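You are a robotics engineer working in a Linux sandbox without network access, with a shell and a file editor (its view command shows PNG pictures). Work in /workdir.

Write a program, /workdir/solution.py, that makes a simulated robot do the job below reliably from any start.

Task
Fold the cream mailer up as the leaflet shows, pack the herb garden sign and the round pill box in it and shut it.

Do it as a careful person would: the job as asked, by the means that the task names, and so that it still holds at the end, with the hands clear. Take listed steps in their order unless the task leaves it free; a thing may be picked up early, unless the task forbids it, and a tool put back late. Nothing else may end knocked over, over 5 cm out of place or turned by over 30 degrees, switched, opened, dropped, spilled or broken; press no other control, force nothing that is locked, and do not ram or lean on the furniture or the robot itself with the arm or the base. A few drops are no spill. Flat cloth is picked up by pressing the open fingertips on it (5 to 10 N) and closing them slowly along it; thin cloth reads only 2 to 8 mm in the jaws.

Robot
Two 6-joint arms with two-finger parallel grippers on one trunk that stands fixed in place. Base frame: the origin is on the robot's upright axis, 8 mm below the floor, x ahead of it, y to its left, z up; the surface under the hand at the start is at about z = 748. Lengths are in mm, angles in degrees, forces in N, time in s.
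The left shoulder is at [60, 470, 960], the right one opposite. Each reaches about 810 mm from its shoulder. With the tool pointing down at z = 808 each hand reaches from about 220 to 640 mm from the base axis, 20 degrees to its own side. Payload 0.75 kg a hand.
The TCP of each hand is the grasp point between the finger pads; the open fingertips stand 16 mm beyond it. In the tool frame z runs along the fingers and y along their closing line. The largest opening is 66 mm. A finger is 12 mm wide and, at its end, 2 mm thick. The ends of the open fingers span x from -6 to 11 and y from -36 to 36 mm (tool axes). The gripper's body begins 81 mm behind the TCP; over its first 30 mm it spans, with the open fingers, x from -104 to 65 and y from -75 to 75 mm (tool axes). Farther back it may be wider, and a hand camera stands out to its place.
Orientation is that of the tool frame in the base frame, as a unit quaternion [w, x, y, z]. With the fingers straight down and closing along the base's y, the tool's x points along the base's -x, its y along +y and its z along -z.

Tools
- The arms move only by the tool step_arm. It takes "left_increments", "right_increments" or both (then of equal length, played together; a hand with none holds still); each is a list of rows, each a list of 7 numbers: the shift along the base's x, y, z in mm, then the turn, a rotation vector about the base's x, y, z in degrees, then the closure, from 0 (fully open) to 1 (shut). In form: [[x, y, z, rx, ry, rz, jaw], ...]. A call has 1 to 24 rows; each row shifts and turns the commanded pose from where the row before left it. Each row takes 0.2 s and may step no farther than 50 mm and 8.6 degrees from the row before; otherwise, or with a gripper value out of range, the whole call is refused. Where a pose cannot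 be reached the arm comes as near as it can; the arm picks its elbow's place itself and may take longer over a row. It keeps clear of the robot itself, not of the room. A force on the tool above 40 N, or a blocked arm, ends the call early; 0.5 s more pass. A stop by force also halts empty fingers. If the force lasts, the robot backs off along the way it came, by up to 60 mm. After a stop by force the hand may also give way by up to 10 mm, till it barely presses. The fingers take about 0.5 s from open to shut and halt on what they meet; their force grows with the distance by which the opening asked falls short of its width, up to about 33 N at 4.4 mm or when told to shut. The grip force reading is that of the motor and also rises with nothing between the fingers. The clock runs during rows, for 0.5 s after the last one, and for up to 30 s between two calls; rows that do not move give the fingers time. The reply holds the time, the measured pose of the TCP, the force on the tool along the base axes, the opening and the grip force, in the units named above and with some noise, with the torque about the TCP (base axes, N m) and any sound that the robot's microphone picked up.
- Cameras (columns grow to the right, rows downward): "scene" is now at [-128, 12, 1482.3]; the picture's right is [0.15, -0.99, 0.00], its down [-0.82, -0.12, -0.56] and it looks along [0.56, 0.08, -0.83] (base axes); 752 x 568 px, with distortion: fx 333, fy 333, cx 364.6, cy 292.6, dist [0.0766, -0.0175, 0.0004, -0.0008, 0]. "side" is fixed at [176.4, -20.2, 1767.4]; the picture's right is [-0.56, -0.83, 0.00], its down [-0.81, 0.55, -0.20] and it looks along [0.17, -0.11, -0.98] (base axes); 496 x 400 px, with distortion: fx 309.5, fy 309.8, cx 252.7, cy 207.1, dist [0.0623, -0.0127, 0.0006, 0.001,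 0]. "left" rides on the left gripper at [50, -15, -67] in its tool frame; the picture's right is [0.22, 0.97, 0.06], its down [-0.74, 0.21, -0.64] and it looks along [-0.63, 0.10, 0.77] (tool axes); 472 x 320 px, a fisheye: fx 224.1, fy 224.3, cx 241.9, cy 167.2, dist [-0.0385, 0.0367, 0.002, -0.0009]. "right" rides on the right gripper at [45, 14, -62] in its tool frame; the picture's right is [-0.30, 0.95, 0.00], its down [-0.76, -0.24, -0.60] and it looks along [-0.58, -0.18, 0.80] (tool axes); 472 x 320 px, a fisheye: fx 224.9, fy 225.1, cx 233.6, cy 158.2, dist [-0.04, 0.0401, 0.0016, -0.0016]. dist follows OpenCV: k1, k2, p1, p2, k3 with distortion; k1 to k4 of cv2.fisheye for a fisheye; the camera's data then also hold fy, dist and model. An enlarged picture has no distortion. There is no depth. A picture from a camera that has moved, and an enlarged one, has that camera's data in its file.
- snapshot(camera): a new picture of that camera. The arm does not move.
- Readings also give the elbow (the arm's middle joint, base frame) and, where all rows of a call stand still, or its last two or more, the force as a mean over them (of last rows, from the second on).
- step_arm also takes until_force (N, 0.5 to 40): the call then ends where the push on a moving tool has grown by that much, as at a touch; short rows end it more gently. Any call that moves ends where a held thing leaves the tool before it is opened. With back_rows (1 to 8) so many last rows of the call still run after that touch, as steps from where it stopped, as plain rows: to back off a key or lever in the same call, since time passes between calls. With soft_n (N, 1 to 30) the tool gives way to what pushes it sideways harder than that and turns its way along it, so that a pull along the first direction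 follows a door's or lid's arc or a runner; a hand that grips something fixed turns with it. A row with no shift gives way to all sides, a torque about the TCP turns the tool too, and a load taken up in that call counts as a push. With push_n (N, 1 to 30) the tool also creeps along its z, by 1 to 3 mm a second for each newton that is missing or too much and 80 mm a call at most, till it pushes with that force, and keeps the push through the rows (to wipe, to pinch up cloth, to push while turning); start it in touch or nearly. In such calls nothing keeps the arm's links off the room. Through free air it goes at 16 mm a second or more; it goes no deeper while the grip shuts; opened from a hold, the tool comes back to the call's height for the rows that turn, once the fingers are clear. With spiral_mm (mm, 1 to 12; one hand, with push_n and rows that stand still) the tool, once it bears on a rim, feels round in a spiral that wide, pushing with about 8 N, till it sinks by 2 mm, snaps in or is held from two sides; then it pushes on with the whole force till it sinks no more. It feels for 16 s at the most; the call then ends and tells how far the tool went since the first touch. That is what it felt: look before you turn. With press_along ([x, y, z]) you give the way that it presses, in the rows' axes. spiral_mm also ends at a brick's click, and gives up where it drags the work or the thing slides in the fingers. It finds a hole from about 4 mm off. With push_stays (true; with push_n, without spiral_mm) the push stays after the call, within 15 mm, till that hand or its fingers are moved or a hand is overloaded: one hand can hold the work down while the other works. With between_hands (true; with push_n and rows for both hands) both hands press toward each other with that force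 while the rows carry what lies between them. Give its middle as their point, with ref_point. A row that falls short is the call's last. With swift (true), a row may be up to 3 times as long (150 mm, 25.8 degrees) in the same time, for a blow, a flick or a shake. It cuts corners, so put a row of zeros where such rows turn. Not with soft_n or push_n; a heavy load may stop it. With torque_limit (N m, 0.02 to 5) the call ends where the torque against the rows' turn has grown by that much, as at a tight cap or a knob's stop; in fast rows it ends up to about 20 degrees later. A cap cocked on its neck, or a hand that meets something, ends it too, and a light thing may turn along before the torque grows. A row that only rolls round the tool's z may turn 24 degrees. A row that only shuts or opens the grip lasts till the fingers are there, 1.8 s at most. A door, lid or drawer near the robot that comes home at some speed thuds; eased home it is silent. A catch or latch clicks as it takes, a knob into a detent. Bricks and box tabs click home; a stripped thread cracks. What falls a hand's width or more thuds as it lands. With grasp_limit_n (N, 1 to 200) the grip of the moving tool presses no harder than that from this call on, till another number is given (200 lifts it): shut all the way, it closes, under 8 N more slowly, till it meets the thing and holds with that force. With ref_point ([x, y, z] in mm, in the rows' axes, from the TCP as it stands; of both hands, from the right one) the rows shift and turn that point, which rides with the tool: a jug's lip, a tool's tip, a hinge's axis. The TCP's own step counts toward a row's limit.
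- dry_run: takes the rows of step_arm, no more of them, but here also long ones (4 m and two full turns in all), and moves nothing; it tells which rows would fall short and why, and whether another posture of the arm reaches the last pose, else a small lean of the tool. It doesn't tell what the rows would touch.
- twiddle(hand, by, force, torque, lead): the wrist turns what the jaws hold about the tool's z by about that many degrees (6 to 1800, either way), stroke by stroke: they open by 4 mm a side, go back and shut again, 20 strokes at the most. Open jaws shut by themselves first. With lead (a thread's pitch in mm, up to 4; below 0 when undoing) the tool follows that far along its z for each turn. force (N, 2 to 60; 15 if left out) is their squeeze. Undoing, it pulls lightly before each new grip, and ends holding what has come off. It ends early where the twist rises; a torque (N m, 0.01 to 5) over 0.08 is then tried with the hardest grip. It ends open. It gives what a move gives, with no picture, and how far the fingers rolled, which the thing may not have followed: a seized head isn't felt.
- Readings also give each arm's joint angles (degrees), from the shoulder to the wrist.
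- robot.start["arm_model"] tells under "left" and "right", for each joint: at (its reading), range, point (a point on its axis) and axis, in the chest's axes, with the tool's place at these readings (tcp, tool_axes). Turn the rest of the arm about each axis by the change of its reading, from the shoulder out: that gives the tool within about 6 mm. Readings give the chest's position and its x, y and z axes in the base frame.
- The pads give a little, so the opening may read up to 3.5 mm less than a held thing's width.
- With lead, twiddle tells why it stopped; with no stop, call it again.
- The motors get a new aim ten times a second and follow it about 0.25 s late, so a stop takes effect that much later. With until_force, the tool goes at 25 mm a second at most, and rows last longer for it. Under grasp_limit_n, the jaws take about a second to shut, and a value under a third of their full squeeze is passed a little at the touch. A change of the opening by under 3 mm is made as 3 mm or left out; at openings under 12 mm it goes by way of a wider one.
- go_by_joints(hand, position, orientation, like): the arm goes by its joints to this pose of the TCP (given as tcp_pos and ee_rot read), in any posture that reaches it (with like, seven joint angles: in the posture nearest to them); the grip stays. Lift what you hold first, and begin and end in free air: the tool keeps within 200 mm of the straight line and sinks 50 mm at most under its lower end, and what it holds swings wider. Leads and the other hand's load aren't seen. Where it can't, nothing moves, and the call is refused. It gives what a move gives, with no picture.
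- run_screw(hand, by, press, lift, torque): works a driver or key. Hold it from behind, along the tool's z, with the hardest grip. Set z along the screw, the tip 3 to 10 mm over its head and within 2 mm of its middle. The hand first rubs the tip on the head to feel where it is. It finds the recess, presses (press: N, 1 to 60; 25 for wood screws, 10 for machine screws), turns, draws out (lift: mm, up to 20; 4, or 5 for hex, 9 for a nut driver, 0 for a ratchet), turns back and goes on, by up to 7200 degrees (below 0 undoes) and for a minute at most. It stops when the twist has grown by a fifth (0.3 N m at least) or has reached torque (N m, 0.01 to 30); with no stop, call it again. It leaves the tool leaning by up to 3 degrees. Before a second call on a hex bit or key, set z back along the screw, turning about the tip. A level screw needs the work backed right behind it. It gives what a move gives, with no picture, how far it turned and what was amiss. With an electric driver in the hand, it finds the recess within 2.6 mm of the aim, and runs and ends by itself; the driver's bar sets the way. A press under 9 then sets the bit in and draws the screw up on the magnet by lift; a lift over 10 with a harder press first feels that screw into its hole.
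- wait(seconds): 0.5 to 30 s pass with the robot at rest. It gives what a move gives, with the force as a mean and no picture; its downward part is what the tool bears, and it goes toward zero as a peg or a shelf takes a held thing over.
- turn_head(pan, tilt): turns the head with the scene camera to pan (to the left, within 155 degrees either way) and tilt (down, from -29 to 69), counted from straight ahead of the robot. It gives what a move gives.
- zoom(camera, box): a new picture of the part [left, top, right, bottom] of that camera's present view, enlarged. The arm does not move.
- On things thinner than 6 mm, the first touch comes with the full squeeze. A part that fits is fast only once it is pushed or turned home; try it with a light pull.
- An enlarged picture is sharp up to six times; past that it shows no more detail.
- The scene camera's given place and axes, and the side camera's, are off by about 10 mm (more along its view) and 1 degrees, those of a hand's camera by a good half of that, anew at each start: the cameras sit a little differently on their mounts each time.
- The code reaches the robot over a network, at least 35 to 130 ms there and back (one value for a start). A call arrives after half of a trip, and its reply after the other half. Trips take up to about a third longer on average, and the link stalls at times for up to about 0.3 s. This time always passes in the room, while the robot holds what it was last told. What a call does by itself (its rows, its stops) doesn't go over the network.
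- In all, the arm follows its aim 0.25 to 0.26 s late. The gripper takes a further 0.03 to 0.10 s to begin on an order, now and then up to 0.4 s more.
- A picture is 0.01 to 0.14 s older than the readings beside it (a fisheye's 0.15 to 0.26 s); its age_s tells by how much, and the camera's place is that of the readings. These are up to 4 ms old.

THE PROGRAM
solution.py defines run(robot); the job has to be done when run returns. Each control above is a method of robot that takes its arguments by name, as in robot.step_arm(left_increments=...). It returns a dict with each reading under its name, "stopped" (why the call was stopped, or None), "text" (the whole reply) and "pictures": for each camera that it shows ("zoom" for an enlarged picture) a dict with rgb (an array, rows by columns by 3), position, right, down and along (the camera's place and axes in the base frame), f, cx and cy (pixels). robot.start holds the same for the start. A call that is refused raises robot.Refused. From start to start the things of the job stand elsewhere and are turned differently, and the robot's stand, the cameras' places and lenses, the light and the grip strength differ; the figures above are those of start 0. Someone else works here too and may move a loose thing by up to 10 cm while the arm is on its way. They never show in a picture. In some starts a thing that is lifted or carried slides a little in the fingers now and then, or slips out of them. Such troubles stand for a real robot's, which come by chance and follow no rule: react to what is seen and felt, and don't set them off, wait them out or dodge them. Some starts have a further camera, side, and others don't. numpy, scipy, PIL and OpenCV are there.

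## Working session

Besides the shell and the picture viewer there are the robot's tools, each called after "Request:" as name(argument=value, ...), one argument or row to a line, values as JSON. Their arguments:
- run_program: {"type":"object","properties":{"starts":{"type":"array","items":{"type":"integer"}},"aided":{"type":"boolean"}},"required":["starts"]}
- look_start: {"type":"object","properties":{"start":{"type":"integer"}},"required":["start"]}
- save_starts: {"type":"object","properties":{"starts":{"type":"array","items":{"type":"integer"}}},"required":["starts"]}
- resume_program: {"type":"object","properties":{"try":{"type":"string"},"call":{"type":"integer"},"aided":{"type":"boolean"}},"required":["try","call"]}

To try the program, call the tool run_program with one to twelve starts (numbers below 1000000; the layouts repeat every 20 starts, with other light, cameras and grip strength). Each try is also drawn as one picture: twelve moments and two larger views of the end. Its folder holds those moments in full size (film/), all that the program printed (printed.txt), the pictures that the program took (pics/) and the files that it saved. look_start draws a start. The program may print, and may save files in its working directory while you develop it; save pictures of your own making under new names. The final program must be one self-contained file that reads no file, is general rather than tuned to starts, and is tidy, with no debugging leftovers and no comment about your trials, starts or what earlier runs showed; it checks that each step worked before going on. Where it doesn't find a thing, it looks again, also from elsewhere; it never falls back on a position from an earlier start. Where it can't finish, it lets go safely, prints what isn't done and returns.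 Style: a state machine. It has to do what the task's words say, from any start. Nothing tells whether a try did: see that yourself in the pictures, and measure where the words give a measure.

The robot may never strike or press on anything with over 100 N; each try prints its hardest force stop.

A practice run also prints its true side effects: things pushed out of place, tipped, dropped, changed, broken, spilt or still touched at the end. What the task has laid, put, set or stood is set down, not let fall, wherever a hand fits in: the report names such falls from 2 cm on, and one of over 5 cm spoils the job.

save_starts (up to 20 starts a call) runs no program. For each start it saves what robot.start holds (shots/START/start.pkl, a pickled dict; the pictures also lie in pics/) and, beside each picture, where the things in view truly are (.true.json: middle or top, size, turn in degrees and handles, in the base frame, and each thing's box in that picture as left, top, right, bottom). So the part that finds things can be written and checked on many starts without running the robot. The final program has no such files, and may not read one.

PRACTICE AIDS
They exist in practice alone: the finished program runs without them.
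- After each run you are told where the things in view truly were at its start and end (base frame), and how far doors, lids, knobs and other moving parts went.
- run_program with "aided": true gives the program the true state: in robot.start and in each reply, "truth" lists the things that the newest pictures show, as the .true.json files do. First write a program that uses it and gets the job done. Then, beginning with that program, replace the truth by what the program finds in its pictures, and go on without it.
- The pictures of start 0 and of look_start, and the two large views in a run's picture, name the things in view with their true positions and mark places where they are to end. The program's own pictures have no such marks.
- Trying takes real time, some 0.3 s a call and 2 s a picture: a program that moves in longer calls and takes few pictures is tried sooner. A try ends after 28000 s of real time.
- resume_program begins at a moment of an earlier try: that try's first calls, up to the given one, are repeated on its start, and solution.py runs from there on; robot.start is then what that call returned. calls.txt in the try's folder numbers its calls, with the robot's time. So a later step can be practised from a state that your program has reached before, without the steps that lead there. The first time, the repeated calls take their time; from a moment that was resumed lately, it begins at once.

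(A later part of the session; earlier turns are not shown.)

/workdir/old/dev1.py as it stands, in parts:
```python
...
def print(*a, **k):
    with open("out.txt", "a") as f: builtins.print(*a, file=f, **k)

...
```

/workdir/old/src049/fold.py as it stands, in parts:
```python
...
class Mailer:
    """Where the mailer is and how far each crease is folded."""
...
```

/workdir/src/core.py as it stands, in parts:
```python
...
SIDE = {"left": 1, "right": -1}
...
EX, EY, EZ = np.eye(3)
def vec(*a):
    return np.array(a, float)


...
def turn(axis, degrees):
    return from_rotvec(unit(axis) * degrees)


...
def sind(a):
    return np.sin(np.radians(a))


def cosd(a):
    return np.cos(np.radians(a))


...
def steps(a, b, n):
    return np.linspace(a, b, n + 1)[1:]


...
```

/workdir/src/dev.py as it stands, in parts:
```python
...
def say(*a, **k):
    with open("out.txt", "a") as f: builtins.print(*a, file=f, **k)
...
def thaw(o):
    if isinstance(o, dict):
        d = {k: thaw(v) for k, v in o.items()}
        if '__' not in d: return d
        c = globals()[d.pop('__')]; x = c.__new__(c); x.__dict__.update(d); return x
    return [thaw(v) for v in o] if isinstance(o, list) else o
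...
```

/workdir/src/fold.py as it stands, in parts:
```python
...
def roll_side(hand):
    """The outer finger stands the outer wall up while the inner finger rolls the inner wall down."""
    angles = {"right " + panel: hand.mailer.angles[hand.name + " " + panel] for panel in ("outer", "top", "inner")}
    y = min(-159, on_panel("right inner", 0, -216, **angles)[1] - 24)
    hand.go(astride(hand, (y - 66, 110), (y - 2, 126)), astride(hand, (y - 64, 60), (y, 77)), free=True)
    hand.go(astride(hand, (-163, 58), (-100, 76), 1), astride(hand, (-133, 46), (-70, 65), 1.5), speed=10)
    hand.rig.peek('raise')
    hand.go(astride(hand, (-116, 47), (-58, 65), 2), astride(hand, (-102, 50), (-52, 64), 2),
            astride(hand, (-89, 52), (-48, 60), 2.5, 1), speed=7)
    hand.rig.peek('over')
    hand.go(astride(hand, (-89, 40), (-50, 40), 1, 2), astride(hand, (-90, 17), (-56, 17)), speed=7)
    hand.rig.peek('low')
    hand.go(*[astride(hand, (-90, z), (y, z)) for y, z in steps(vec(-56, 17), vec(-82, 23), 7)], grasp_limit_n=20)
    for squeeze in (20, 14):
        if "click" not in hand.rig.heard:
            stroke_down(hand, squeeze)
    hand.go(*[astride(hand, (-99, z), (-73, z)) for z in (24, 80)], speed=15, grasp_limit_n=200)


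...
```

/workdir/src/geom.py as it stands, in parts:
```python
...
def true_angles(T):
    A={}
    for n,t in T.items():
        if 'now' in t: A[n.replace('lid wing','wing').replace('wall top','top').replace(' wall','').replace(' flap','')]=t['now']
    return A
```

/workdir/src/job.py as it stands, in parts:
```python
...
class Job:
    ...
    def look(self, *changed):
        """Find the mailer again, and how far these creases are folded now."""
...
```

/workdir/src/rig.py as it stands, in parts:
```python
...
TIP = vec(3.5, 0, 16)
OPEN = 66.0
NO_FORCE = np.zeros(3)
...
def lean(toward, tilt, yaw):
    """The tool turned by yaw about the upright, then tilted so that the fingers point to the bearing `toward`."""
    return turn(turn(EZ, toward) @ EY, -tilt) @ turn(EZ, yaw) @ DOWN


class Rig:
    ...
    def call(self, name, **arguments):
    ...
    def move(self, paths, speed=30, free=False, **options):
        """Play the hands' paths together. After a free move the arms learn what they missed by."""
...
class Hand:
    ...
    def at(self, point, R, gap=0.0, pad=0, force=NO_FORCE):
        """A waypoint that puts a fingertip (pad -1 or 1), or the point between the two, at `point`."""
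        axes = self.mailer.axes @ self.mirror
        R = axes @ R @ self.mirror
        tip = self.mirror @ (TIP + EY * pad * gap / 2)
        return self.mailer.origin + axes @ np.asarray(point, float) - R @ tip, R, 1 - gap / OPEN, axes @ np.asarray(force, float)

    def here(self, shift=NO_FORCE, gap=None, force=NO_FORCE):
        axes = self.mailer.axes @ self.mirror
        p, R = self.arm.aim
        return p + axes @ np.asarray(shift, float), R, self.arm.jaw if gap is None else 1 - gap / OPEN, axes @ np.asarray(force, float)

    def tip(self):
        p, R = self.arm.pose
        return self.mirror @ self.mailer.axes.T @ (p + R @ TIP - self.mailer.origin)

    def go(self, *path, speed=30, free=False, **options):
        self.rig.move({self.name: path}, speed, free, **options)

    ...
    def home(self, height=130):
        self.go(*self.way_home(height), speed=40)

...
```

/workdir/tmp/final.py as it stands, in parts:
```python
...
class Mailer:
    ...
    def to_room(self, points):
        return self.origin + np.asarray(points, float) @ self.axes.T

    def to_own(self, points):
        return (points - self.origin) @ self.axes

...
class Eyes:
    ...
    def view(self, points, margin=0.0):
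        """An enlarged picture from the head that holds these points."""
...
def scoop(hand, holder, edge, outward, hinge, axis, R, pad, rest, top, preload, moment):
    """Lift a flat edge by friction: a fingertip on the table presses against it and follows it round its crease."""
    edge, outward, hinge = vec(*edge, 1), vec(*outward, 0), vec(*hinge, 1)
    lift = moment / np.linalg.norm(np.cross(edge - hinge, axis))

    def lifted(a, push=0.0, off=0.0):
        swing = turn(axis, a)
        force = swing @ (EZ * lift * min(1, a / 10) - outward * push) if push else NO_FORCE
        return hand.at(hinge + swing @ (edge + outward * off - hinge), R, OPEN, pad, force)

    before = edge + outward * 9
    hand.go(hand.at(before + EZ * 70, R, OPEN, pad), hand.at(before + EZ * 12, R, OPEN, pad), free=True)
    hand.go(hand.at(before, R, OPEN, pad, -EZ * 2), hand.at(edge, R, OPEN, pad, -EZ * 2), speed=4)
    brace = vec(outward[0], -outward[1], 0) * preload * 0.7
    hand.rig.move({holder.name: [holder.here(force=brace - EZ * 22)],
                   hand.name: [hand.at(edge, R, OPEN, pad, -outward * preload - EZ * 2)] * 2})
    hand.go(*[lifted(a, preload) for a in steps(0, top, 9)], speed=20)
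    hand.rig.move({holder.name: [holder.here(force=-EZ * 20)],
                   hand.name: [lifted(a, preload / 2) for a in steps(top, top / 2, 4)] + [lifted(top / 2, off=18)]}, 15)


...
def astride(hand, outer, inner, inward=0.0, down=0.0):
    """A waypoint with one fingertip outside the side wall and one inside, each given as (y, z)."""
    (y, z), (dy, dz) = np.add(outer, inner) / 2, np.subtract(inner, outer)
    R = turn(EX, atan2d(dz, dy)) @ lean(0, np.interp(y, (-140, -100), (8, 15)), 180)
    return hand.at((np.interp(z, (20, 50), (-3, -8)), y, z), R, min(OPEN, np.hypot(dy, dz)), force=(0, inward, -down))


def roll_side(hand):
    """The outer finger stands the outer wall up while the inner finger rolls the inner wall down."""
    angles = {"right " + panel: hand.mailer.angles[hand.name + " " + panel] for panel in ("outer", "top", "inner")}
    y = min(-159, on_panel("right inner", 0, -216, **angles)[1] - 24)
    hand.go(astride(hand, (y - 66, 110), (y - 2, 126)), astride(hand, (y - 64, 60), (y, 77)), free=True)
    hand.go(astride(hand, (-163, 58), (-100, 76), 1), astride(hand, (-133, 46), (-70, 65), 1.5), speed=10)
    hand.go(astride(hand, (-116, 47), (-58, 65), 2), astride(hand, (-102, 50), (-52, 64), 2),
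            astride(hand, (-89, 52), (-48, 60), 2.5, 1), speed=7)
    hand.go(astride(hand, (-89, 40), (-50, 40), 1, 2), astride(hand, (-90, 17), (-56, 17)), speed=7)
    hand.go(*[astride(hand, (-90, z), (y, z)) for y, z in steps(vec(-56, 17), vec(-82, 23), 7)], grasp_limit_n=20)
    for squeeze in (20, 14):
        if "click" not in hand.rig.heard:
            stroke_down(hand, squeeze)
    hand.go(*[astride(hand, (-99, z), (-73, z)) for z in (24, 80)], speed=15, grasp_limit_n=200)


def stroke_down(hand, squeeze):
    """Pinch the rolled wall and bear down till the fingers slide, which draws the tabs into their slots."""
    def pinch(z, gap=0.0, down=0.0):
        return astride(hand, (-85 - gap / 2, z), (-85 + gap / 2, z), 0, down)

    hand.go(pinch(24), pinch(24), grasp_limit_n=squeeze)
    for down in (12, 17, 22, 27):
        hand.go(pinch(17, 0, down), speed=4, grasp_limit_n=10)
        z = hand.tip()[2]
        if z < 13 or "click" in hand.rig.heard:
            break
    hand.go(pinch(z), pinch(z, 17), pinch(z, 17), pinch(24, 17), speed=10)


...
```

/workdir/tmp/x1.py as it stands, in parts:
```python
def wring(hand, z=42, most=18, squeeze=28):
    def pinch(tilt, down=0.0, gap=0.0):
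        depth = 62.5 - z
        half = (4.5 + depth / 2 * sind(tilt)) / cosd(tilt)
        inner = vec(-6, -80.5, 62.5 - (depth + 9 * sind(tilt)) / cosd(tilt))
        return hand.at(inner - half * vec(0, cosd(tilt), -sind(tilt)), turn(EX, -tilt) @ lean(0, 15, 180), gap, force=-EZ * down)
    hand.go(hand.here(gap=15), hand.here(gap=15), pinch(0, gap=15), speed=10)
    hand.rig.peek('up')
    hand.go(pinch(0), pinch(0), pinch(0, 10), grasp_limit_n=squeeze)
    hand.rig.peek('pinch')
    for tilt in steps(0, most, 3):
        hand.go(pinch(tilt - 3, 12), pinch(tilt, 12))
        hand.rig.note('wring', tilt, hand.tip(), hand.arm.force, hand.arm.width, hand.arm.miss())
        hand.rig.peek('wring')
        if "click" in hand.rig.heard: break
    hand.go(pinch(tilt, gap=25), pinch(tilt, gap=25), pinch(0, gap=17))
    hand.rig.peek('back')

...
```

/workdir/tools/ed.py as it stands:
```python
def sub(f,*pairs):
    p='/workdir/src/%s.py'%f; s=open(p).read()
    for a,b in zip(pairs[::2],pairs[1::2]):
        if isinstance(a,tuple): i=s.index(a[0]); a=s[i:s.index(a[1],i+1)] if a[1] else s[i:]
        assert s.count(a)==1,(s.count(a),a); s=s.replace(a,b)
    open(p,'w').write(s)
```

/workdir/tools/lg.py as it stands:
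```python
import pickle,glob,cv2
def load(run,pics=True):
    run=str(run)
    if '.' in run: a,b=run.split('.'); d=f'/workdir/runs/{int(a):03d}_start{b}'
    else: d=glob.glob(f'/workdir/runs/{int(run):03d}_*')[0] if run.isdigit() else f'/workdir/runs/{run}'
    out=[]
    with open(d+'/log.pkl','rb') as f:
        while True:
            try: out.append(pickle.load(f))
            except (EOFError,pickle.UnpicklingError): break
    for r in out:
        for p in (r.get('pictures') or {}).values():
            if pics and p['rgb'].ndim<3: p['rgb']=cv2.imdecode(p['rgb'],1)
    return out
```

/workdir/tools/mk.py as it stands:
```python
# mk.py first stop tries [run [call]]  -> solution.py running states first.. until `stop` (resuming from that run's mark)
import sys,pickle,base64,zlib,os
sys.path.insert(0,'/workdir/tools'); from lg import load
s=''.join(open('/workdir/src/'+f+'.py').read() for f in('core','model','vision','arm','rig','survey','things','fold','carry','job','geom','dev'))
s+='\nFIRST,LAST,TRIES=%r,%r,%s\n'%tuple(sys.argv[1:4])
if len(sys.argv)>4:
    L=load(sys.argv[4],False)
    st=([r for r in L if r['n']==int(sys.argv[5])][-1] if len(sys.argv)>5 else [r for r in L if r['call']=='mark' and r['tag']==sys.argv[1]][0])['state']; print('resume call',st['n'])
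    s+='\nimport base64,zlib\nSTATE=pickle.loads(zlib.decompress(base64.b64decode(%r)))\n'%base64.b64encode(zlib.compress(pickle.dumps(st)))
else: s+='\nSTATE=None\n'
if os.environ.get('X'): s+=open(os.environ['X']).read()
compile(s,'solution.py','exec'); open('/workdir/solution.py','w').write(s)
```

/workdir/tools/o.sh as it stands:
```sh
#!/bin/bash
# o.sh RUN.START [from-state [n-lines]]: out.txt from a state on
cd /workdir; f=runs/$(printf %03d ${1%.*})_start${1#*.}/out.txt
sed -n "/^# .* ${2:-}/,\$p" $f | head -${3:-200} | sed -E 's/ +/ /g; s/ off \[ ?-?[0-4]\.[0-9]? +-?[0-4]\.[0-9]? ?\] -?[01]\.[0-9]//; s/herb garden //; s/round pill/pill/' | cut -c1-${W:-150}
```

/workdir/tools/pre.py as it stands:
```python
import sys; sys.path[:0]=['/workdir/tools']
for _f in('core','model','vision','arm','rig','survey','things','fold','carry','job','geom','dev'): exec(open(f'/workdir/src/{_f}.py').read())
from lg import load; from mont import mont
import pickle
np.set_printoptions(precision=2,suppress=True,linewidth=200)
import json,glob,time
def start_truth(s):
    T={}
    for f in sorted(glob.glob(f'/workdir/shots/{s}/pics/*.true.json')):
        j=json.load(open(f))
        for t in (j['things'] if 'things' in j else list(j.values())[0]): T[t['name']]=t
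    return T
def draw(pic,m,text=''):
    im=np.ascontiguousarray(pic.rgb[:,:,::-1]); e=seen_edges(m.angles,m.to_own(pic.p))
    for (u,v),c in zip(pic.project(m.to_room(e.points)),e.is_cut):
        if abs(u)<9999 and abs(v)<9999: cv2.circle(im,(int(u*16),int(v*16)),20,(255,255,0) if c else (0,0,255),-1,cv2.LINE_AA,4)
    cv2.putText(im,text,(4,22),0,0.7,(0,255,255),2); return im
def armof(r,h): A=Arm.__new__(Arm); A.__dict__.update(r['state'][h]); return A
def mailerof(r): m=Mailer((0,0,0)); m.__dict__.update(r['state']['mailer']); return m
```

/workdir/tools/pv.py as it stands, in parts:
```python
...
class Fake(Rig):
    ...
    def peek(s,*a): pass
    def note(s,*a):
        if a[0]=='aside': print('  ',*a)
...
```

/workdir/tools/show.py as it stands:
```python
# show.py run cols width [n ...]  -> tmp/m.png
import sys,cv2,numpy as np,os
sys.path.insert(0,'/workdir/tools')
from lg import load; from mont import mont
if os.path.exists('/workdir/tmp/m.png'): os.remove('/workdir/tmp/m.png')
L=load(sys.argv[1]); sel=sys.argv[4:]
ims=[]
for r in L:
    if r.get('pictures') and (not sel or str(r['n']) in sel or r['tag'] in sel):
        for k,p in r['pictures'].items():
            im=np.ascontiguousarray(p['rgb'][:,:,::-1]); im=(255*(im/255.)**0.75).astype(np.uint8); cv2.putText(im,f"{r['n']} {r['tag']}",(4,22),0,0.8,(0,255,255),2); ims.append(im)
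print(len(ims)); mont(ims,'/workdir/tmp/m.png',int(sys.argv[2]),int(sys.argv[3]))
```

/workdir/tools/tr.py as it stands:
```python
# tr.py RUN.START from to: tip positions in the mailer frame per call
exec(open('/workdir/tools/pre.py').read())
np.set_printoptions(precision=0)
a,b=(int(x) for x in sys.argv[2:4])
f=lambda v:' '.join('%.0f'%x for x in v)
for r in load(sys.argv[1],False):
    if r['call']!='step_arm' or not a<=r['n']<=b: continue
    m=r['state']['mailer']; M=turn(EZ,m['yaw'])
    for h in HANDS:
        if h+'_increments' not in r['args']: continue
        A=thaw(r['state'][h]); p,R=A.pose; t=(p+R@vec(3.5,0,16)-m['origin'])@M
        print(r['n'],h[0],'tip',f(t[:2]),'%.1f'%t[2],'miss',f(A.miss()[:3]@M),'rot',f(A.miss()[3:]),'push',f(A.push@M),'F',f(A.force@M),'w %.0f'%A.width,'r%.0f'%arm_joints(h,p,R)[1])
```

```bash
cd /workdir && cat > /tmp/e.py <<'EOF'
exec(open('/workdir/tools/ed.py').read())
sub('fold', '''    for squeeze in (20, 14):
        if "click" not in hand.rig.heard:
            stroke_down(hand, squeeze)
    hand.go(*[astride(hand, (-99, z), (-73, z)) for z in (24, 80)], speed=15, grasp_limit_n=200)
''', '''    for draw_tabs_home in (stroke_down, wring, wring):
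        if "click" not in hand.rig.heard:
            draw_tabs_home(hand)
    hand.go(*[astride(hand, (-99, z), (-73, z)) for z in (45, 80)], speed=15)
''',
 'def stroke_down(hand, squeeze):', 'def stroke_down(hand):',
 'grasp_limit_n=squeeze)', 'grasp_limit_n=20)',
 '''pinch(24, 17), speed=10)
''', '''pinch(24, 17), speed=10, grasp_limit_n=200)


def wring(hand):
    """Pinch the rolled wall hard near its top and tip the hand over the box: the inner finger draws the inner wall down."""
    def pinch(tilt, down=0.0, gap=0.0):
        inner = vec(-6, -80.5, 62.5 - (16 + 9 * sind(tilt)) / cosd(tilt))
        across = turn(EX, -tilt) @ EY * (9 + 16 * sind(tilt)) / cosd(tilt)
        return hand.at(inner - across / 2, turn(EX, -tilt) @ lean(0, 15, 180), gap, force=-EZ * down)

    hand.go(pinch(0, gap=15), speed=10)
    hand.rig.peek('up')
    hand.go(*[pinch(0)] * 4, pinch(0, 12))
    for tilt in (8, 14, 20):
        hand.go(pinch(tilt - 3, 12), pinch(tilt, 12))
        hand.rig.note('wring', tilt, hand.tip(), hand.arm.force, hand.arm.width)
        hand.rig.peek('wring')
        if "click" in hand.rig.heard:
            break
    hand.go(pinch(tilt), pinch(tilt, gap=25), pinch(tilt, gap=25), pinch(0, gap=17))
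''')
EOF
python3 /tmp/e.py; python3 tools/tr.py 67.4 306 312; python3 tools/tr.py 67.0 237 243; python3 tools/tr.py 67.4 148 155;  python3 tools/tr.py 67.4 203 209; grep -A12 "front_wall" runs/067_start0/out.txt | head -0; for s in 0 1 5 6 10; do tools/o.sh 67.$s front_wall 22 | sed '/ears/,$d' | grep -E "lift|edge|miss"; echo; done
```

```text
306 r tip -9 -190 68.5 miss -1 3 0 rot -0 -0 -0 push 0 0 0 F 0 1 2 w 66 r392
307 r tip -7 -100 56.9 miss 1 2 1 rot 0 0 0 push -0 2 0 F 1 -2 4 w 66 r410
309 r tip -4 -76 55.2 miss 4 -7 -1 rot -0 0 1 push 0 2 -1 F -4 -9 4 w 43 r442
311 r tip -3 -72 17.5 miss -0 1 1 rot 0 0 -0 push 0 0 0 F -1 -1 4 w 35 r468
237 r tip -8 -194 68.3 miss 0 -0 -0 rot -0 0 -0 push 0 0 0 F 0 -0 0 w 66 r360
238 r tip -8 -96 56.5 miss -1 5 1 rot 1 0 -0 push -0 2 0 F -2 -3 2 w 66 r393
240 r tip -8 -68 55.8 miss -0 1 -0 rot 0 0 0 push 0 2 -1 F -3 -7 4 w 42 r430
242 r tip -4 -72 16.8 miss -1 1 -0 rot 0 0 -0 push 0 0 0 F -0 0 3 w 34 r459
148 l tip -17 72 17.5 miss -2 2 -0 rot -0 0 0 push 0 0 0 F -2 2 1 w 58 r422
149 l tip -15 69 6.1 miss -0 -1 0 rot 0 -0 -0 push 0 0 -20 F -3 3 20 w 58 r426
150 r tip -93 27 20.3 miss -1 -0 2 rot -0 0 -0 push 0 0 0 F 1 1 1 w 66 r475
151 r tip -93 27 7.1 miss -10 -0 1 rot -1 0 -1 push 0 0 -2 F -7 -12 13 w 66 r477
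152 l tip -15 69 6.1 miss 0 -1 0 rot 0 0 0 push -8 0 -22 F 3 6 24 w 58 r427
152 r tip -83 27 7.5 miss 0 0 1 rot -0 -0 0 push 11 0 -2 F -14 -7 9 w 66 r480
153 r tip -32 8 39.5 miss 36 -19 -6 rot 1 1 3 push 11 -0 -5 F -1 -1 -2 w 66 r488
155 l tip -15 68 6.1 miss 0 -2 0 rot 0 -0 0 push 0 0 -20 F 1 1 20 w 58 r427
155 r tip -98 27 29.3 miss -2 0 -4 rot 0 0 -0 push 0 0 0 F 3 4 -2 w 66 r473
203 l tip -13 69 6.4 miss 2 -1 0 rot -0 -0 -0 push 0 0 -20 F -1 3 20 w 58 r424
204 r tip -93 30 23.6 miss -1 2 5 rot 0 -0 -0 push 0 0 0 F -1 -0 1 w 66 r473
205 r tip -92 30 7.0 miss -9 3 1 rot -1 0 -0 push 0 0 -2 F -7 -10 12 w 66 r476
206 l tip -12 69 6.5 miss 2 -1 0 rot -0 -0 -0 push -8 0 -22 F 5 5 22 w 58 r424
206 r tip -83 29 7.4 miss 0 2 1 rot -0 0 0 push 11 0 -2 F -15 -7 9 w 66 r478
207 r tip -75 29 36.4 miss -7 2 -9 rot -1 0 0 push 11 -0 -5 F -13 -1 0 w 66 r484
209 l tip -12 69 6.3 miss 3 -1 0 rot -0 -0 -0 push 0 0 -20 F 1 1 19 w 58 r425
209 r tip -95 28 29.4 miss 1 1 -4 rot 0 -0 -0 push 0 0 0 F 3 3 -1 w 66 r470
 118 l miss [7.7 5.3 1.1] F [-4.3 1.5 7.7] w 0.0
 136 r miss [-11. 1.3 0.1] F [-5.9 -9.6 10.8] w 66.1
 == 139 lift back=73 front=31
 == 148 edge Louter=-3 front=73

 122 l miss [10.6 11.2 -0.2] F [-1.6 0. 5.8] w 0.0
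 140 r miss [-9.4 2.2 0.6] F [-7.1 -9. 10.5] w 66.0
 == 143 lift back=72 front=33 lid=1
 == 153 edge TILT 1 Louter=-3 front=73
 156 r miss [-9.3 2.3 0.5] F [-12.3 -9.5 18.8] w 34.0

 118 l miss [ 4.1 10.8 -0.1] F [-3.7 4.1 11.6] w 0.0
 126 l miss [ 5.3 8.2 -0.2] F [ 4.3 -0.2 6.4] w 0.0
 138 r miss [-5.7 0.2 -9.4] F [-14.3 -1.7 0.5] w 66.1
 == 139 lift front=30 back=72
 == 148 edge off [8. 0.3] 1.3 TILT 1 Louter=-2 front=72

 111 l miss [ 5.2 10.4 0. ] F [-3.8 4.5 14.7] w 0.0
 == 132 lift back=73 front=35
 == 141 edge TILT 1 Louter=-3 front=73

 == 158 lift back=73 front=33
 == 167 edge off [ 0.2 -5.7] 0.1 TILT 1 Linner=2 Louter=-4 front=75
 170 r miss [-9.8 3.2 -1.3] F [-14.2 -10.5 20.5] w 34.3
```

```bash
cd /workdir && grep -c "def wring" src/fold.py; cat > tmp/ov.py <<'EOF'
exec(open('/workdir/tools/pre.py').read())
import sys
for r in sys.argv[1:]:
    L=load(r,False); st=None; out=[]
    for e in L:
        if e['call']=='mark': st=e['tag']; continue
        if st in('right_side','left_side') and e['tag']=='over':
            h=st.split('_')[0]; a=thaw(e['state'][h]); m=Mailer((0,0,0)); m.__dict__.update(e['state']['mailer'])
            p,R=a.pose; out.append('%.1f'%(-SIDE[h]*m.to_own(p+R@TIP)[1]))
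    print(r,*out,end=' | ')
EOF
python3 tmp/ov.py 67.0 67.1 67.5 67.6 67.10 67.4 62.14 59.2 59.3 59.7 59.8 59.19
cat > tmp/x2.py <<'EOF'

def probe(hand, holder, R, preload, hold, top=11, down=2):
    edge, outward, hinge, axis, pad = vec(-115, 22, 1), vec(-1, 0, 0), vec(-54, 22, 1), EY, 1
    def lifted(a, push=0.0, off=0.0):
        swing = turn(axis, a)
        force = swing @ (EZ * 3.3 * min(1, a / 10) - outward * push) if push else NO_FORCE
        return hand.at(hinge + swing @ (edge + outward * off - hinge), R, OPEN, pad, force)
    before = edge + outward * 9
    hand.go(hand.at(before + EZ * 30, R, OPEN, pad), hand.at(before + EZ * 12, R, OPEN, pad), free=True)
    hand.go(hand.at(before, R, OPEN, pad, -EZ * down), hand.at(edge, R, OPEN, pad, -EZ * down), speed=4)
    hand.rig.move({holder.name: [holder.here(force=outward * preload * 0.7 - EZ * hold)],
                   hand.name: [hand.at(edge, R, OPEN, pad, -outward * preload - EZ * down)] * 2})
    z0 = hand.tip()[2]
    hand.go(*[lifted(a, preload) for a in steps(0, top, 3)], speed=20)
    out = []
    for _ in range(3):
        hand.rig.job.eyes.view(hand.mailer.to_room([(-90, -190, 0), (-90, 190, 0), (130, 0, 130)]))
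        a = true_angles(hand.rig.T)['front']
        out.append('%.1f (z %.1f)' % (a, hand.tip()[2] - z0 - 61 * sind(a)))
        if a < 2: break
        hand.rig.call('wait', seconds=1)
    hand.rig.move({holder.name: [holder.here(force=-EZ * 20)], hand.name: [lifted(top, 1), lifted(top, off=18)]}, 15)
    hand.go(hand.here(EZ * 20))
    return out

def trial(self):
    for way, preload, hold in (((60, 15, 100), 11, 22), ((60, 15, 100), 15, 27), ((60, 15, 110), 11, 22), ((40, 18, 100), 11, 22), ((70, 8, 100), 11, 22),
                               ((20, 15, 100), 11, 22), ((60, 15, 100), 8, 22), ((20, 15, 90), 11, 22), ((60, 15, 100), 11, 22)):
        say(way, preload, hold, probe(self.right, self.left, lean(*way), preload, hold))
        self.right.home(); self.look()
Job.trial = trial
EOF
X=tmp/x2.py python3 tools/mk.py trial end 1 67.4 149
```

```text
1
67.0 -67.6 -68.9 | 67.1 -67.6 -67.1 | 67.5 -68.2 -67.5 | 67.6 -68.2 -66.9 | 67.10 -67.3 -68.1 | 67.4 -75.8 -74.4 -77.0 -71.5 | 62.14 -68.9 -67.4 | 59.2 -67.6 -67.4 | 59.3 -68.6 -67.6 | 59.7 -67.4 -67.7 | 59.8 -68.1 -67.8 | 59.19 -67.3 -68.3 | resume call 149
```

Request:
resume_program(
  try="runs/067_start4",
  call=149,
  aided=true,
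)

```text
start 4: the program ran to its end; ended at 398 s after 126 calls; force stops 0; side effects: om is still touched; picture: runs/069_start4/film.png
truly, at the start (base frame, mm): cream mailer middle [295.0, -36.0, 746.0], turned -76.0 degrees; herb garden sign middle [317.0, -338.0, 753.0], turned -151.0 degrees; cream mailer inside top [299.0, -35.0, 748.0], turned -76.0 degrees; round pill box middle [447.0, 217.0, 753.0], turned 14.0 degrees; cream mailer right inner wall middle [339.0, -217.0, 746.0], turned to 0.0 degrees (shut 90.0, open 0.0); cream mailer right wall top middle [331.0, -184.0, 746.0], turned to 0.0 degrees (shut 90.0, open 0.0); cream mailer right outer wall middle [323.0, -152.0, 746.0], turned to -0.0 degrees (shut 90.0, open 0.0); cream mailer left back ear middle [350.0, 89.0, 746.0], turned to 0.0 degrees (shut 90.0, open 0.0); cream mailer right back ear middle [402.0, -122.0, 746.0], turned to 0.0 degrees (shut 90.0, open 0.0); cream mailer left outer wall middle [267.0, 80.0, 746.0], turned to -0.0 degrees (shut 90.0, open 0.0); cream mailer left wall top middle [259.0, 113.0, 746.0], turned to 0.0 degrees (shut 90.0, open 0.0); cream mailer left lid wing middle [434.0, 100.0, 746.0], turned to 0.0 degrees (shut 90.0, open 0.0); cream mailer left inner wall middle [251.0, 145.0, 746.0], turned to 0.0 degrees (shut 90.0, open 0.0); cream mailer right front ear middle [240.0, -161.0, 746.0], turned to -0.0 degrees (shut 90.0, open 0.0); cream mailer back wall middle [377.0, -16.0, 746.0], turned to -0.0 degrees (shut 90.0, open 0.0); cream mailer right lid wing middle [482.0, -93.0, 746.0], turned to 0.0 degrees (shut 90.0, open 0.0)
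truly, at the end (base frame, mm): cream mailer middle [390.0, -28.0, 746.0], turned -90.0 degrees; herb garden sign middle [290.0, -395.0, 753.0], turned -151.0 degrees; cream mailer inside top [394.0, -28.0, 748.0], turned -90.0 degrees; round pill box middle [500.0, 248.0, 753.0], turned 15.0 degrees; cream mailer left outer wall middle [390.0, 91.0, 746.0], turned to 0.0 degrees (shut 90.0, open 0.0); cream mailer left front ear middle [307.0, 80.0, 747.0], turned to 1.2 degrees (shut 90.0, open 0.0); cream mailer left wall top middle [390.0, 125.0, 746.0], turned to 0.2 degrees (shut 90.0, open 0.0); cream mailer left back ear middle [454.0, 81.0, 774.0], turned to -2.8 degrees (shut 90.0, open 0.0); cream mailer front wall middle [306.0, -28.0, 746.0], turned to 0.2 degrees (shut 90.0, open 0.0); cream mailer back wall middle [453.0, -28.0, 776.0], turned to 72.3 degrees (shut 90.0, open 0.0); cream mailer left inner wall middle [389.0, 158.0, 747.0], turned to 0.2 degrees (shut 90.0, open 0.0); cream mailer left lid wing middle [478.0, 72.0, 855.0], turned to 0.0 degrees (shut 90.0, open 0.0); cream mailer lid middle [478.0, -28.0, 855.0], turned to 0.7 degrees (shut 90.0, open 0.0); cream mailer right inner wall middle [391.0, -214.0, 746.0], turned to -0.0 degrees (shut 90.0, open 0.0); cream mailer right lid wing middle [478.0, -127.0, 855.0], turned to 1.1 degrees (shut 90.0, open 0.0); cream mailer right wall top middle [391.0, -181.0, 746.0], turned to 0.2 degrees (shut 90.0, open 0.0)
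truly, parts that move: cream mailer right inner wall turns from 90 (shut) to 0 (open) degrees: 0 at the start, 0 to 0 on the way, -0 at the end; cream mailer right wall top turns from 90 (shut) to 0 (open) degrees: 0 at the start, 0 to 0.2 on the way, 0.2 at the end; cream mailer right outer wall turns from 90 (shut) to 0 (open) degrees: -0 at the start, -0 to 0.1 on the way, 0 at the end; cream mailer left back ear turns from 90 (shut) to 0 (open) degrees: 0 at the start, -10.6 to 0 on the way, -2.8 at the end; cream mailer right back ear turns from 90 (shut) to 0 (open) degrees: 0 at the start, -10.6 to 0 on the way, -2.8 at the end; cream mailer left outer wall turns from 90 (shut) to 0 (open) degrees: -0 at the start, -0.2 to 3.5 on the way, 0 at the end; cream mailer left wall top turns from 90 (shut) to 0 (open) degrees: 0 at the start, -0.3 to 0.3 on the way, 0.2 at the end; cream mailer left lid wing turns from 90 (shut) to 0 (open) degrees: 0 at the start, 0 to 0 on the way, 0 at the end
```

```bash
cd /workdir && ls runs | tail -2 && grep -v " miss " runs/$(ls runs | tail -1)/out.txt | cut -c1-150
```

```text
068_start4
069_start4
# 149 t=0 trial
(60, 15, 100) 11 22 ['5.2 (z -0.2)', '5.2 (z -0.1)', '5.2 (z -0.1)']
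   look 163 0.55 [391.2 -29.3] -1 off [-5.2  1.2] 0.1 
(60, 15, 100) 15 27 ['3.7 (z -0.7)', '3.7 (z -0.6)', '3.7 (z -0.6)']
   look 177 0.54 [392.1 -29.2] -1 off [-5.2  1.1] -0.2 
(60, 15, 110) 11 22 ['4.8 (z 0.1)', '4.8 (z 0.1)', '4.8 (z 0.1)']
   look 191 0.54 [392.7 -29.3] -1 off [-5.7  1.3] -0.3 
(40, 18, 100) 11 22 ['4.5 (z -0.3)', '4.6 (z -0.3)', '4.6 (z -0.3)']
   look 205 0.56 [393.4 -29.6] -1 off [-5.4  0.6] -0.5 
(70, 8, 100) 11 22 ['5.6 (z -0.3)', '5.7 (z -0.4)', '5.7 (z -0.3)']
   look 219 0.56 [393.6 -29.7] -0 off [-5.6  0.7] 0.4 
(20, 15, 100) 11 22 ['6.2 (z -0.6)', '6.2 (z -0.5)', '6.2 (z -0.5)']
   look 233 0.55 [394.3 -29.5] -0 off [-5.3  1.5] 0.1 
(60, 15, 100) 8 22 ['5.2 (z -0.6)', '5.3 (z -0.6)', '5.4 (z -0.7)']
   look 247 0.55 [394.3 -29.4] -0 off [-5.3  1.4] 0.2 
(20, 15, 90) 11 22 ['6.1 (z 0.0)', '6.2 (z 0.0)', '6.2 (z 0.0)']
   look 261 0.56 [395.  -29.3] 0 off [-5.   1.3] -0.0 
(60, 15, 100) 11 22 ['5.9 (z -0.3)', '6.0 (z -0.2)', '6.0 (z -0.2)']
   look 275 0.56 [395.5 -29.1] 0 off [-5.5  1.2] -0.3 
# 275 t=398 done
```

```bash
cd /workdir && sed -i 's/top=11, down=2/top=20, down=2/; s/steps(0, top, 3)/steps(0, top, 5)/; s/range(3):/range(2):/' tmp/x2.py && X=tmp/x2.py python3 tools/mk.py trial end 1 67.4 149
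```

```text
resume call 149
```

Request:
resume_program(
  try="runs/067_start4",
  call=149,
  aided=true,
)

```text
start 4: the program ran to its end; ended at 385 s after 108 calls; force stops 0; side effects: om is still touched; picture: runs/070_start4/film.png
truly, at the start (base frame, mm): cream mailer middle [295.0, -36.0, 746.0], turned -76.0 degrees; herb garden sign middle [317.0, -338.0, 753.0], turned -151.0 degrees; cream mailer inside top [299.0, -35.0, 748.0], turned -76.0 degrees; round pill box middle [447.0, 217.0, 753.0], turned 14.0 degrees; cream mailer right inner wall middle [339.0, -217.0, 746.0], turned to 0.0 degrees (shut 90.0, open 0.0); cream mailer right wall top middle [331.0, -184.0, 746.0], turned to 0.0 degrees (shut 90.0, open 0.0); cream mailer right outer wall middle [323.0, -152.0, 746.0], turned to -0.0 degrees (shut 90.0, open 0.0); cream mailer left back ear middle [350.0, 89.0, 746.0], turned to 0.0 degrees (shut 90.0, open 0.0); cream mailer right back ear middle [402.0, -122.0, 746.0], turned to 0.0 degrees (shut 90.0, open 0.0); cream mailer left outer wall middle [267.0, 80.0, 746.0], turned to -0.0 degrees (shut 90.0, open 0.0); cream mailer left wall top middle [259.0, 113.0, 746.0], turned to 0.0 degrees (shut 90.0, open 0.0); cream mailer left lid wing middle [434.0, 100.0, 746.0], turned to 0.0 degrees (shut 90.0, open 0.0); cream mailer left inner wall middle [251.0, 145.0, 746.0], turned to 0.0 degrees (shut 90.0, open 0.0); cream mailer right front ear middle [240.0, -161.0, 746.0], turned to -0.0 degrees (shut 90.0, open 0.0); cream mailer back wall middle [377.0, -16.0, 746.0], turned to -0.0 degrees (shut 90.0, open 0.0); cream mailer right lid wing middle [482.0, -93.0, 746.0], turned to 0.0 degrees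 (shut 90.0, open 0.0)
truly, at the end (base frame, mm): cream mailer middle [397.0, -26.0, 746.0], turned -86.0 degrees; herb garden sign middle [290.0, -395.0, 753.0], turned -151.0 degrees; cream mailer inside top [401.0, -25.0, 748.0], turned -86.0 degrees; round pill box middle [500.0, 248.0, 753.0], turned 15.0 degrees; cream mailer left outer wall middle [389.0, 93.0, 746.0], turned to 0.0 degrees (shut 90.0, open 0.0); cream mailer left front ear middle [307.0, 77.0, 747.0], turned to 1.2 degrees (shut 90.0, open 0.0); cream mailer left wall top middle [386.0, 127.0, 746.0], turned to 0.2 degrees (shut 90.0, open 0.0); cream mailer left back ear middle [453.0, 87.0, 774.0], turned to -2.8 degrees (shut 90.0, open 0.0); cream mailer front wall middle [313.0, -32.0, 747.0], turned to 0.5 degrees (shut 90.0, open 0.0); cream mailer back wall middle [461.0, -21.0, 775.0], turned to 72.1 degrees (shut 90.0, open 0.0); cream mailer left inner wall middle [384.0, 160.0, 747.0], turned to 0.2 degrees (shut 90.0, open 0.0); cream mailer left lid wing middle [478.0, 80.0, 855.0], turned to 0.0 degrees (shut 90.0, open 0.0); cream mailer lid middle [485.0, -19.0, 854.0], turned to 0.7 degrees (shut 90.0, open 0.0); cream mailer right inner wall middle [411.0, -211.0, 746.0], turned to -0.0 degrees (shut 90.0, open 0.0); cream mailer right wall top middle [408.0, -178.0, 746.0], turned to 0.2 degrees (shut 90.0, open 0.0); cream mailer right front ear middle [322.0, -140.0, 747.0], turned to 0.0 degrees (shut 90.0, open 0.0)
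truly, parts that move: cream mailer right inner wall turns from 90 (shut) to 0 (open) degrees: 0 at the start, 0 to 0 on the way, -0 at the end; cream mailer right wall top turns from 90 (shut) to 0 (open) degrees: 0 at the start, 0 to 0.2 on the way, 0.2 at the end; cream mailer right outer wall turns from 90 (shut) to 0 (open) degrees: -0 at the start, -0 to -0 on the way, 0 at the end; cream mailer left back ear turns from 90 (shut) to 0 (open) degrees: 0 at the start, -2.8 to 0 on the way, -2.8 at the end; cream mailer right back ear turns from 90 (shut) to 0 (open) degrees: 0 at the start, -2.8 to 0 on the way, -2.8 at the end; cream mailer left outer wall turns from 90 (shut) to 0 (open) degrees: -0 at the start, -0 to -0 on the way, 0 at the end; cream mailer left wall top turns from 90 (shut) to 0 (open) degrees: 0 at the start, 0 to 0.2 on the way, 0.2 at the end; cream mailer left lid wing turns from 90 (shut) to 0 (open) degrees: 0 at the start, 0 to 0 on the way, 0 at the end
```

```bash
cd /workdir && ls runs | tail -1 && grep -v " miss " runs/$(ls runs | tail -1)/out.txt | cut -c1-150
```

```text
070_start4
# 149 t=0 trial
(60, 15, 100) 11 22 ['12.2 (z -0.1)', '12.4 (z 0.0)']
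   look 161 0.54 [391.4 -29.2] -1 off [-5.5  1.1] -0.0 
(60, 15, 100) 15 27 ['12.6 (z -1.0)', '12.8 (z -0.2)']
   look 173 0.54 [393.7 -29.5] -0 off [-5.7  0.5] 0.2 
(60, 15, 110) 11 22 ['13.7 (z -0.3)', '13.7 (z -0.3)']
   look 185 0.54 [394.5 -29.4] 0 off [-5.5  1.4] -0.1 
(40, 18, 100) 11 22 ['13.7 (z -1.2)', '14.0 (z -0.4)']
   look 197 0.54 [396.4 -29.7] 1 off [-5.4  0.8] 0.4 
(70, 8, 100) 11 22 ['14.2 (z -0.2)', '14.2 (z -0.2)']
   look 209 0.54 [397.7 -29.5] 1 off [-5.7  1.6] -0.2 
(20, 15, 100) 11 22 ['13.0 (z -0.3)', '13.1 (z -0.2)']
   look 221 0.55 [400.5 -27.9] 3 off [-5.5  1.1] 0.2 
(60, 15, 100) 8 22 ['13.2 (z -0.2)', '13.2 (z -0.2)']
   look 233 0.55 [400.8 -27.4] 3 off [-5.8  0.7] -0.1 
(20, 15, 90) 11 22 ['13.8 (z -0.5)', '13.8 (z -0.5)']
   look 245 0.55 [401.4 -27.3] 3 off [-5.3  1.6] -0.2 
(60, 15, 100) 11 22 ['12.9 (z -1.1)', '12.9 (z -1.1)']
   look 257 0.55 [402.9 -26.5] 4 off [-5.8  1. ] -0.2 
# 257 t=384 done
```

```bash
cd /workdir && python3 tools/tr.py 70.4 150 154; python3 tools/tr.py 67.4 176 180; cat tools/tr.py; python3 tools/show.py 67.4 3 620 154 181 208
```

```text
150 r tip -96 23 15.3 miss -4 -4 -3 rot -1 1 0 push 0 0 0 F -1 -3 2 w 66 r473
151 r tip -91 30 7.6 miss -8 3 1 rot -0 -0 -1 push 0 0 -2 F -5 -6 6 w 66 r478
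152 l tip -15 69 6.2 miss 0 -1 0 rot 0 -0 0 push -8 0 -22 F 3 10 27 w 58 r426
152 r tip -83 30 7.3 miss 0 3 1 rot -0 -0 -0 push 11 0 -2 F -13 -3 4 w 66 r481
153 r tip -81 29 20.0 miss -2 2 -7 rot -0 0 0 push 11 -0 -1 F -12 -1 -4 w 66 r483
176 l tip -13 70 6.1 miss 2 -0 0 rot -0 -0 0 push 0 0 -20 F -0 1 21 w 58 r426
177 r tip -86 29 24.7 miss 5 2 6 rot 1 -0 -0 push 0 0 0 F 1 -0 1 w 66 r475
178 r tip -89 28 7.4 miss -6 1 1 rot -0 0 -1 push 0 0 -2 F -6 -7 8 w 66 r478
179 l tip -13 70 6.2 miss 2 -0 0 rot -0 0 -0 push -8 -0 -22 F 5 6 24 w 57 r427
179 r tip -82 28 7.1 miss 1 1 1 rot -0 0 0 push 11 -0 -2 F -14 -6 6 w 66 r479
180 r tip -30 8 43.3 miss 39 -18 -2 rot 2 1 3 push 11 -0 -5 F -0 -0 -1 w 66 r489
# tr.py RUN.START from to: tip positions in the mailer frame per call
exec(open('/workdir/tools/pre.py').read())
np.set_printoptions(precision=0)
a,b=(int(x) for x in sys.argv[2:4])
f=lambda v:' '.join('%.0f'%x for x in v)
for r in load(sys.argv[1],False):
    if r['call']!='step_arm' or not a<=r['n']<=b: continue
    m=r['state']['mailer']; M=turn(EZ,m['yaw'])
    for h in HANDS:
        if h+'_increments' not in r['args']: continue
        A=thaw(r['state'][h]); p,R=A.pose; t=(p+R@vec(3.5,0,16)-m['origin'])@M
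        print(r['n'],h[0],'tip',f(t[:2]),'%.1f'%t[2],'miss',f(A.miss()[:3]@M),'rot',f(A.miss()[3:]),'push',f(A.push@M),'F',f(A.force@M),'w %.0f'%A.width,'r%.0f'%arm_joints(h,p,R)[1])
3
```

View /workdir/tmp/m.png

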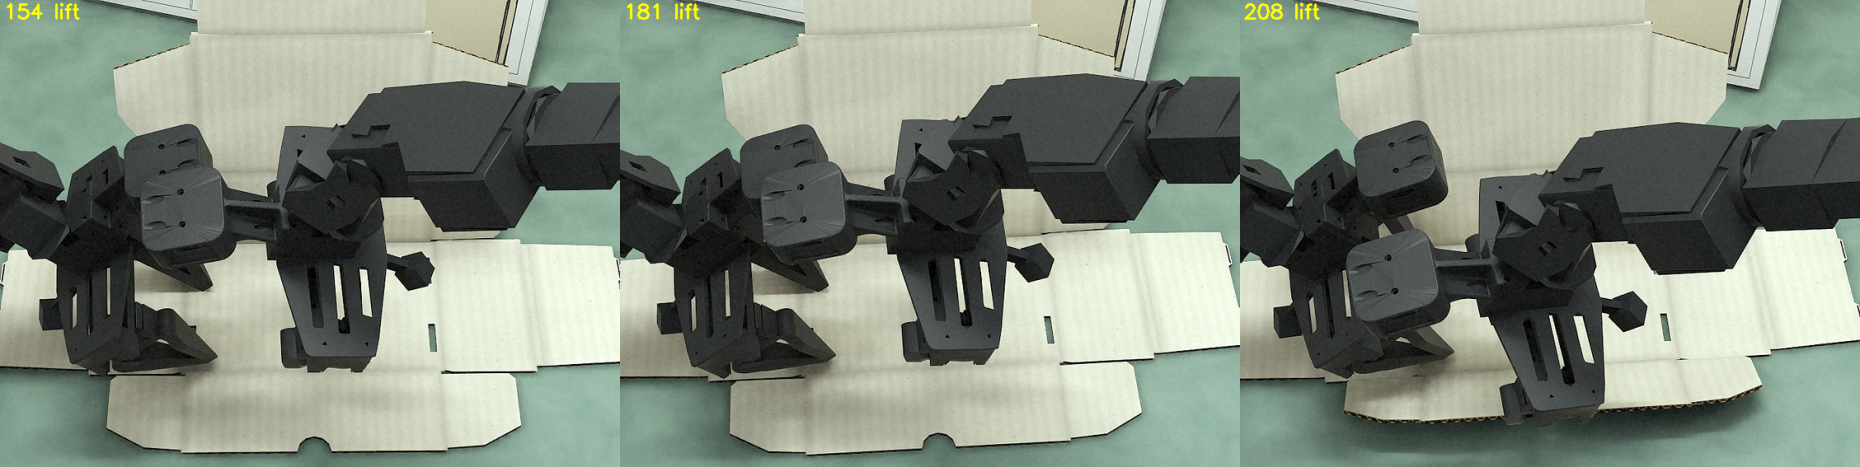

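```bash
cd /workdir && cat > /tmp/e.py <<'EOF'
exec(open('/workdir/tools/ed.py').read())
sub('fold', '''    hand.go(*[lifted(a, preload) for a in steps(0, top, 9)], speed=20)
    hand.rig.peek('lift')
    hand.rig.move({holder.name: [holder.here(force=-EZ * 20)],
                   hand.name: [lifted''', '''    for stage in np.split(steps(0, top, 12), 4):
        hand.go(*[lifted(a, preload) for a in stage], speed=20)
        hand.rig.peek('lift')
    hand.rig.move({holder.name: [holder.here(force=-EZ * 20)],
                   hand.name: [lifted''',
 ('    hand.go(astride(hand, (-116, 47)', "    hand.rig.peek('low')"), '''    hand.go(astride(hand, (-116, 47), (-58, 65), 2), astride(hand, (-104, 50), (-53, 65), 2), speed=7)
    for inward in (2.5, 3.7, 5, 6.5):
        hand.go(astride(hand, (-89, 52), (-48, 62), inward), speed=7)
        hand.rig.note('upright', inward, hand.tip())
        if hand.tip()[1] > -70:
            break
    hand.rig.peek('over')
    hand.go(astride(hand, (-89, 40), (-50, 40), inward - 1.5, 2), astride(hand, (-90, 17), (-56, 17)), speed=7)
''')
EOF
python3 /tmp/e.py; cat > tmp/x3.py <<'EOF'

def trial(self):
    scoop(self.right, self.left, (-115, 22), (-1, 0), (-54, 22), EY, lean(60, 15, 100), 1, 0, 40, 11, 200)
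    self.rig.peek('rest')
Job.trial = trial
EOF
X=tmp/x3.py python3 tools/mk.py trial end 1 67.4 149
```

```text
resume call 149
```

Request:
resume_program(
  try="runs/067_start4",
  call=149,
  aided=true,
)

```text
start 4: the program ran to its end; ended at 248 s after 13 calls; force stops 0; side effects: om is still touched; picture: runs/071_start4/film.png
truly, at the start (base frame, mm): cream mailer middle [295.0, -36.0, 746.0], turned -76.0 degrees; herb garden sign middle [317.0, -338.0, 753.0], turned -151.0 degrees; cream mailer inside top [299.0, -35.0, 748.0], turned -76.0 degrees; round pill box middle [447.0, 217.0, 753.0], turned 14.0 degrees; cream mailer right inner wall middle [339.0, -217.0, 746.0], turned to 0.0 degrees (shut 90.0, open 0.0); cream mailer right wall top middle [331.0, -184.0, 746.0], turned to 0.0 degrees (shut 90.0, open 0.0); cream mailer right outer wall middle [323.0, -152.0, 746.0], turned to -0.0 degrees (shut 90.0, open 0.0); cream mailer left back ear middle [350.0, 89.0, 746.0], turned to 0.0 degrees (shut 90.0, open 0.0); cream mailer right back ear middle [402.0, -122.0, 746.0], turned to 0.0 degrees (shut 90.0, open 0.0); cream mailer left outer wall middle [267.0, 80.0, 746.0], turned to -0.0 degrees (shut 90.0, open 0.0); cream mailer left wall top middle [259.0, 113.0, 746.0], turned to 0.0 degrees (shut 90.0, open 0.0); cream mailer left lid wing middle [434.0, 100.0, 746.0], turned to 0.0 degrees (shut 90.0, open 0.0); cream mailer left inner wall middle [251.0, 145.0, 746.0], turned to 0.0 degrees (shut 90.0, open 0.0); cream mailer right front ear middle [240.0, -161.0, 746.0], turned to -0.0 degrees (shut 90.0, open 0.0); cream mailer back wall middle [377.0, -16.0, 746.0], turned to -0.0 degrees (shut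 90.0, open 0.0); cream mailer right lid wing middle [482.0, -93.0, 746.0], turned to 0.0 degrees (shut 90.0, open 0.0)
truly, at the end (base frame, mm): cream mailer middle [389.0, -28.0, 746.0], turned -90.0 degrees; herb garden sign middle [290.0, -395.0, 753.0], turned -151.0 degrees; cream mailer inside top [393.0, -28.0, 748.0], turned -90.0 degrees; round pill box middle [500.0, 248.0, 753.0], turned 15.0 degrees; cream mailer left outer wall middle [389.0, 91.0, 746.0], turned to 0.1 degrees (shut 90.0, open 0.0); cream mailer front wall middle [305.0, -28.0, 749.0], turned to 5.2 degrees (shut 90.0, open 0.0); cream mailer left front ear middle [306.0, 80.0, 749.0], turned to 1.3 degrees (shut 90.0, open 0.0); cream mailer left wall top middle [389.0, 125.0, 746.0], turned to 0.2 degrees (shut 90.0, open 0.0); cream mailer left back ear middle [453.0, 80.0, 774.0], turned to -2.8 degrees (shut 90.0, open 0.0); cream mailer left inner wall middle [389.0, 158.0, 747.0], turned to 0.3 degrees (shut 90.0, open 0.0); cream mailer back wall middle [452.0, -28.0, 776.0], turned to 72.3 degrees (shut 90.0, open 0.0); cream mailer left lid wing middle [477.0, 71.0, 855.0], turned to 0.0 degrees (shut 90.0, open 0.0); cream mailer right front ear middle [306.0, -137.0, 749.0], turned to 0.0 degrees (shut 90.0, open 0.0); cream mailer lid middle [477.0, -28.0, 855.0], turned to 0.7 degrees (shut 90.0, open 0.0); cream mailer right outer wall middle [389.0, -147.0, 746.0], turned to 0.0 degrees (shut 90.0, open 0.0); cream mailer right back ear middle [453.0, -137.0, 774.0], turned to -2.8 degrees (shut 90.0, open 0.0)
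truly, parts that move: cream mailer right inner wall turns from 90 (shut) to 0 (open) degrees: 0 at the start, 0 to 0 on the way, -0 at the end; cream mailer right wall top turns from 90 (shut) to 0 (open) degrees: 0 at the start, 0 to 0.2 on the way, 0.2 at the end; cream mailer right outer wall turns from 90 (shut) to 0 (open) degrees: -0 at the start, -0 to -0 on the way, 0 at the end; cream mailer left back ear turns from 90 (shut) to 0 (open) degrees: 0 at the start, -2.8 to 0 on the way, -2.8 at the end; cream mailer right back ear turns from 90 (shut) to 0 (open) degrees: 0 at the start, -2.8 to 0 on the way, -2.8 at the end; cream mailer left outer wall turns from 90 (shut) to 0 (open) degrees: -0 at the start, -0 to 0.1 on the way, 0.1 at the end; cream mailer left wall top turns from 90 (shut) to 0 (open) degrees: 0 at the start, 0 to 0.2 on the way, 0.2 at the end; cream mailer left lid wing turns from 90 (shut) to 0 (open) degrees: 0 at the start, 0 to 0 on the way, 0 at the end
```

```bash
cd /workdir && ls runs | tail -1 && cat runs/$(ls runs | tail -1)/out.txt | cut -c1-150; python3 tools/tr.py 71.4 150 162
```

```text
071_start4
# 149 t=0 trial
    151 r miss [-9.5 -0.5  0.8] F [ -7.2 -11.2  12.4] w 66.0
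   == 154 lift off [-5.3  0.3] 0.3 front=2
    155 r miss [-2.4  0.1 -9.7] F [-11.   -1.   -3.6] w 66.0
   == 156 lift off [-5.3  0.3] 0.3 front=10
    157 r miss [ -2.3  -2.3 -12.3] F [-11.5  -1.1  -2.7] w 66.0
   == 158 lift off [-1.3  0.4] 1.3 front=16
    159 r miss [19.7 -9.3 -6.8] F [-0.1  1.  -1.9] w 66.0
   == 160 lift off [-1.3  0.4] 1.3 front=5
   == 162 rest off [-1.3  0.4] 1.3 
# 162 t=248 done
150 r tip -93 27 19.6 miss -1 -1 1 rot -0 -0 -0 push 0 0 0 F 0 0 2 w 66 r474
151 r tip -92 27 7.3 miss -10 -0 1 rot -0 0 -1 push 0 0 -2 F -7 -11 12 w 66 r476
152 l tip -15 69 6.3 miss 0 -1 0 rot 0 0 -0 push -8 0 -22 F 4 5 24 w 58 r427
152 r tip -83 27 7.4 miss 0 -0 1 rot -0 0 0 push 11 0 -2 F -13 -7 9 w 66 r480
153 r tip -83 27 9.4 miss -1 0 -8 rot -0 1 0 push 11 0 1 F -12 -1 -3 w 66 r482
155 r tip -82 27 17.6 miss -2 0 -10 rot -0 0 0 push 11 0 -1 F -11 -1 -4 w 66 r482
157 r tip -77 24 24.7 miss -2 -2 -12 rot -1 1 0 push 11 -0 -3 F -11 -1 -3 w 66 r484
159 r tip -49 18 38.9 miss 20 -9 -7 rot 1 1 2 push 11 -0 -5 F -0 1 -2 w 66 r487
161 l tip -15 68 6.3 miss 0 -2 0 rot 0 -0 0 push 0 0 -20 F -1 -0 19 w 58 r427
161 r tip -98 25 29.5 miss -2 -2 -4 rot 0 0 -0 push 0 0 0 F 2 3 -2 w 66 r472
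```

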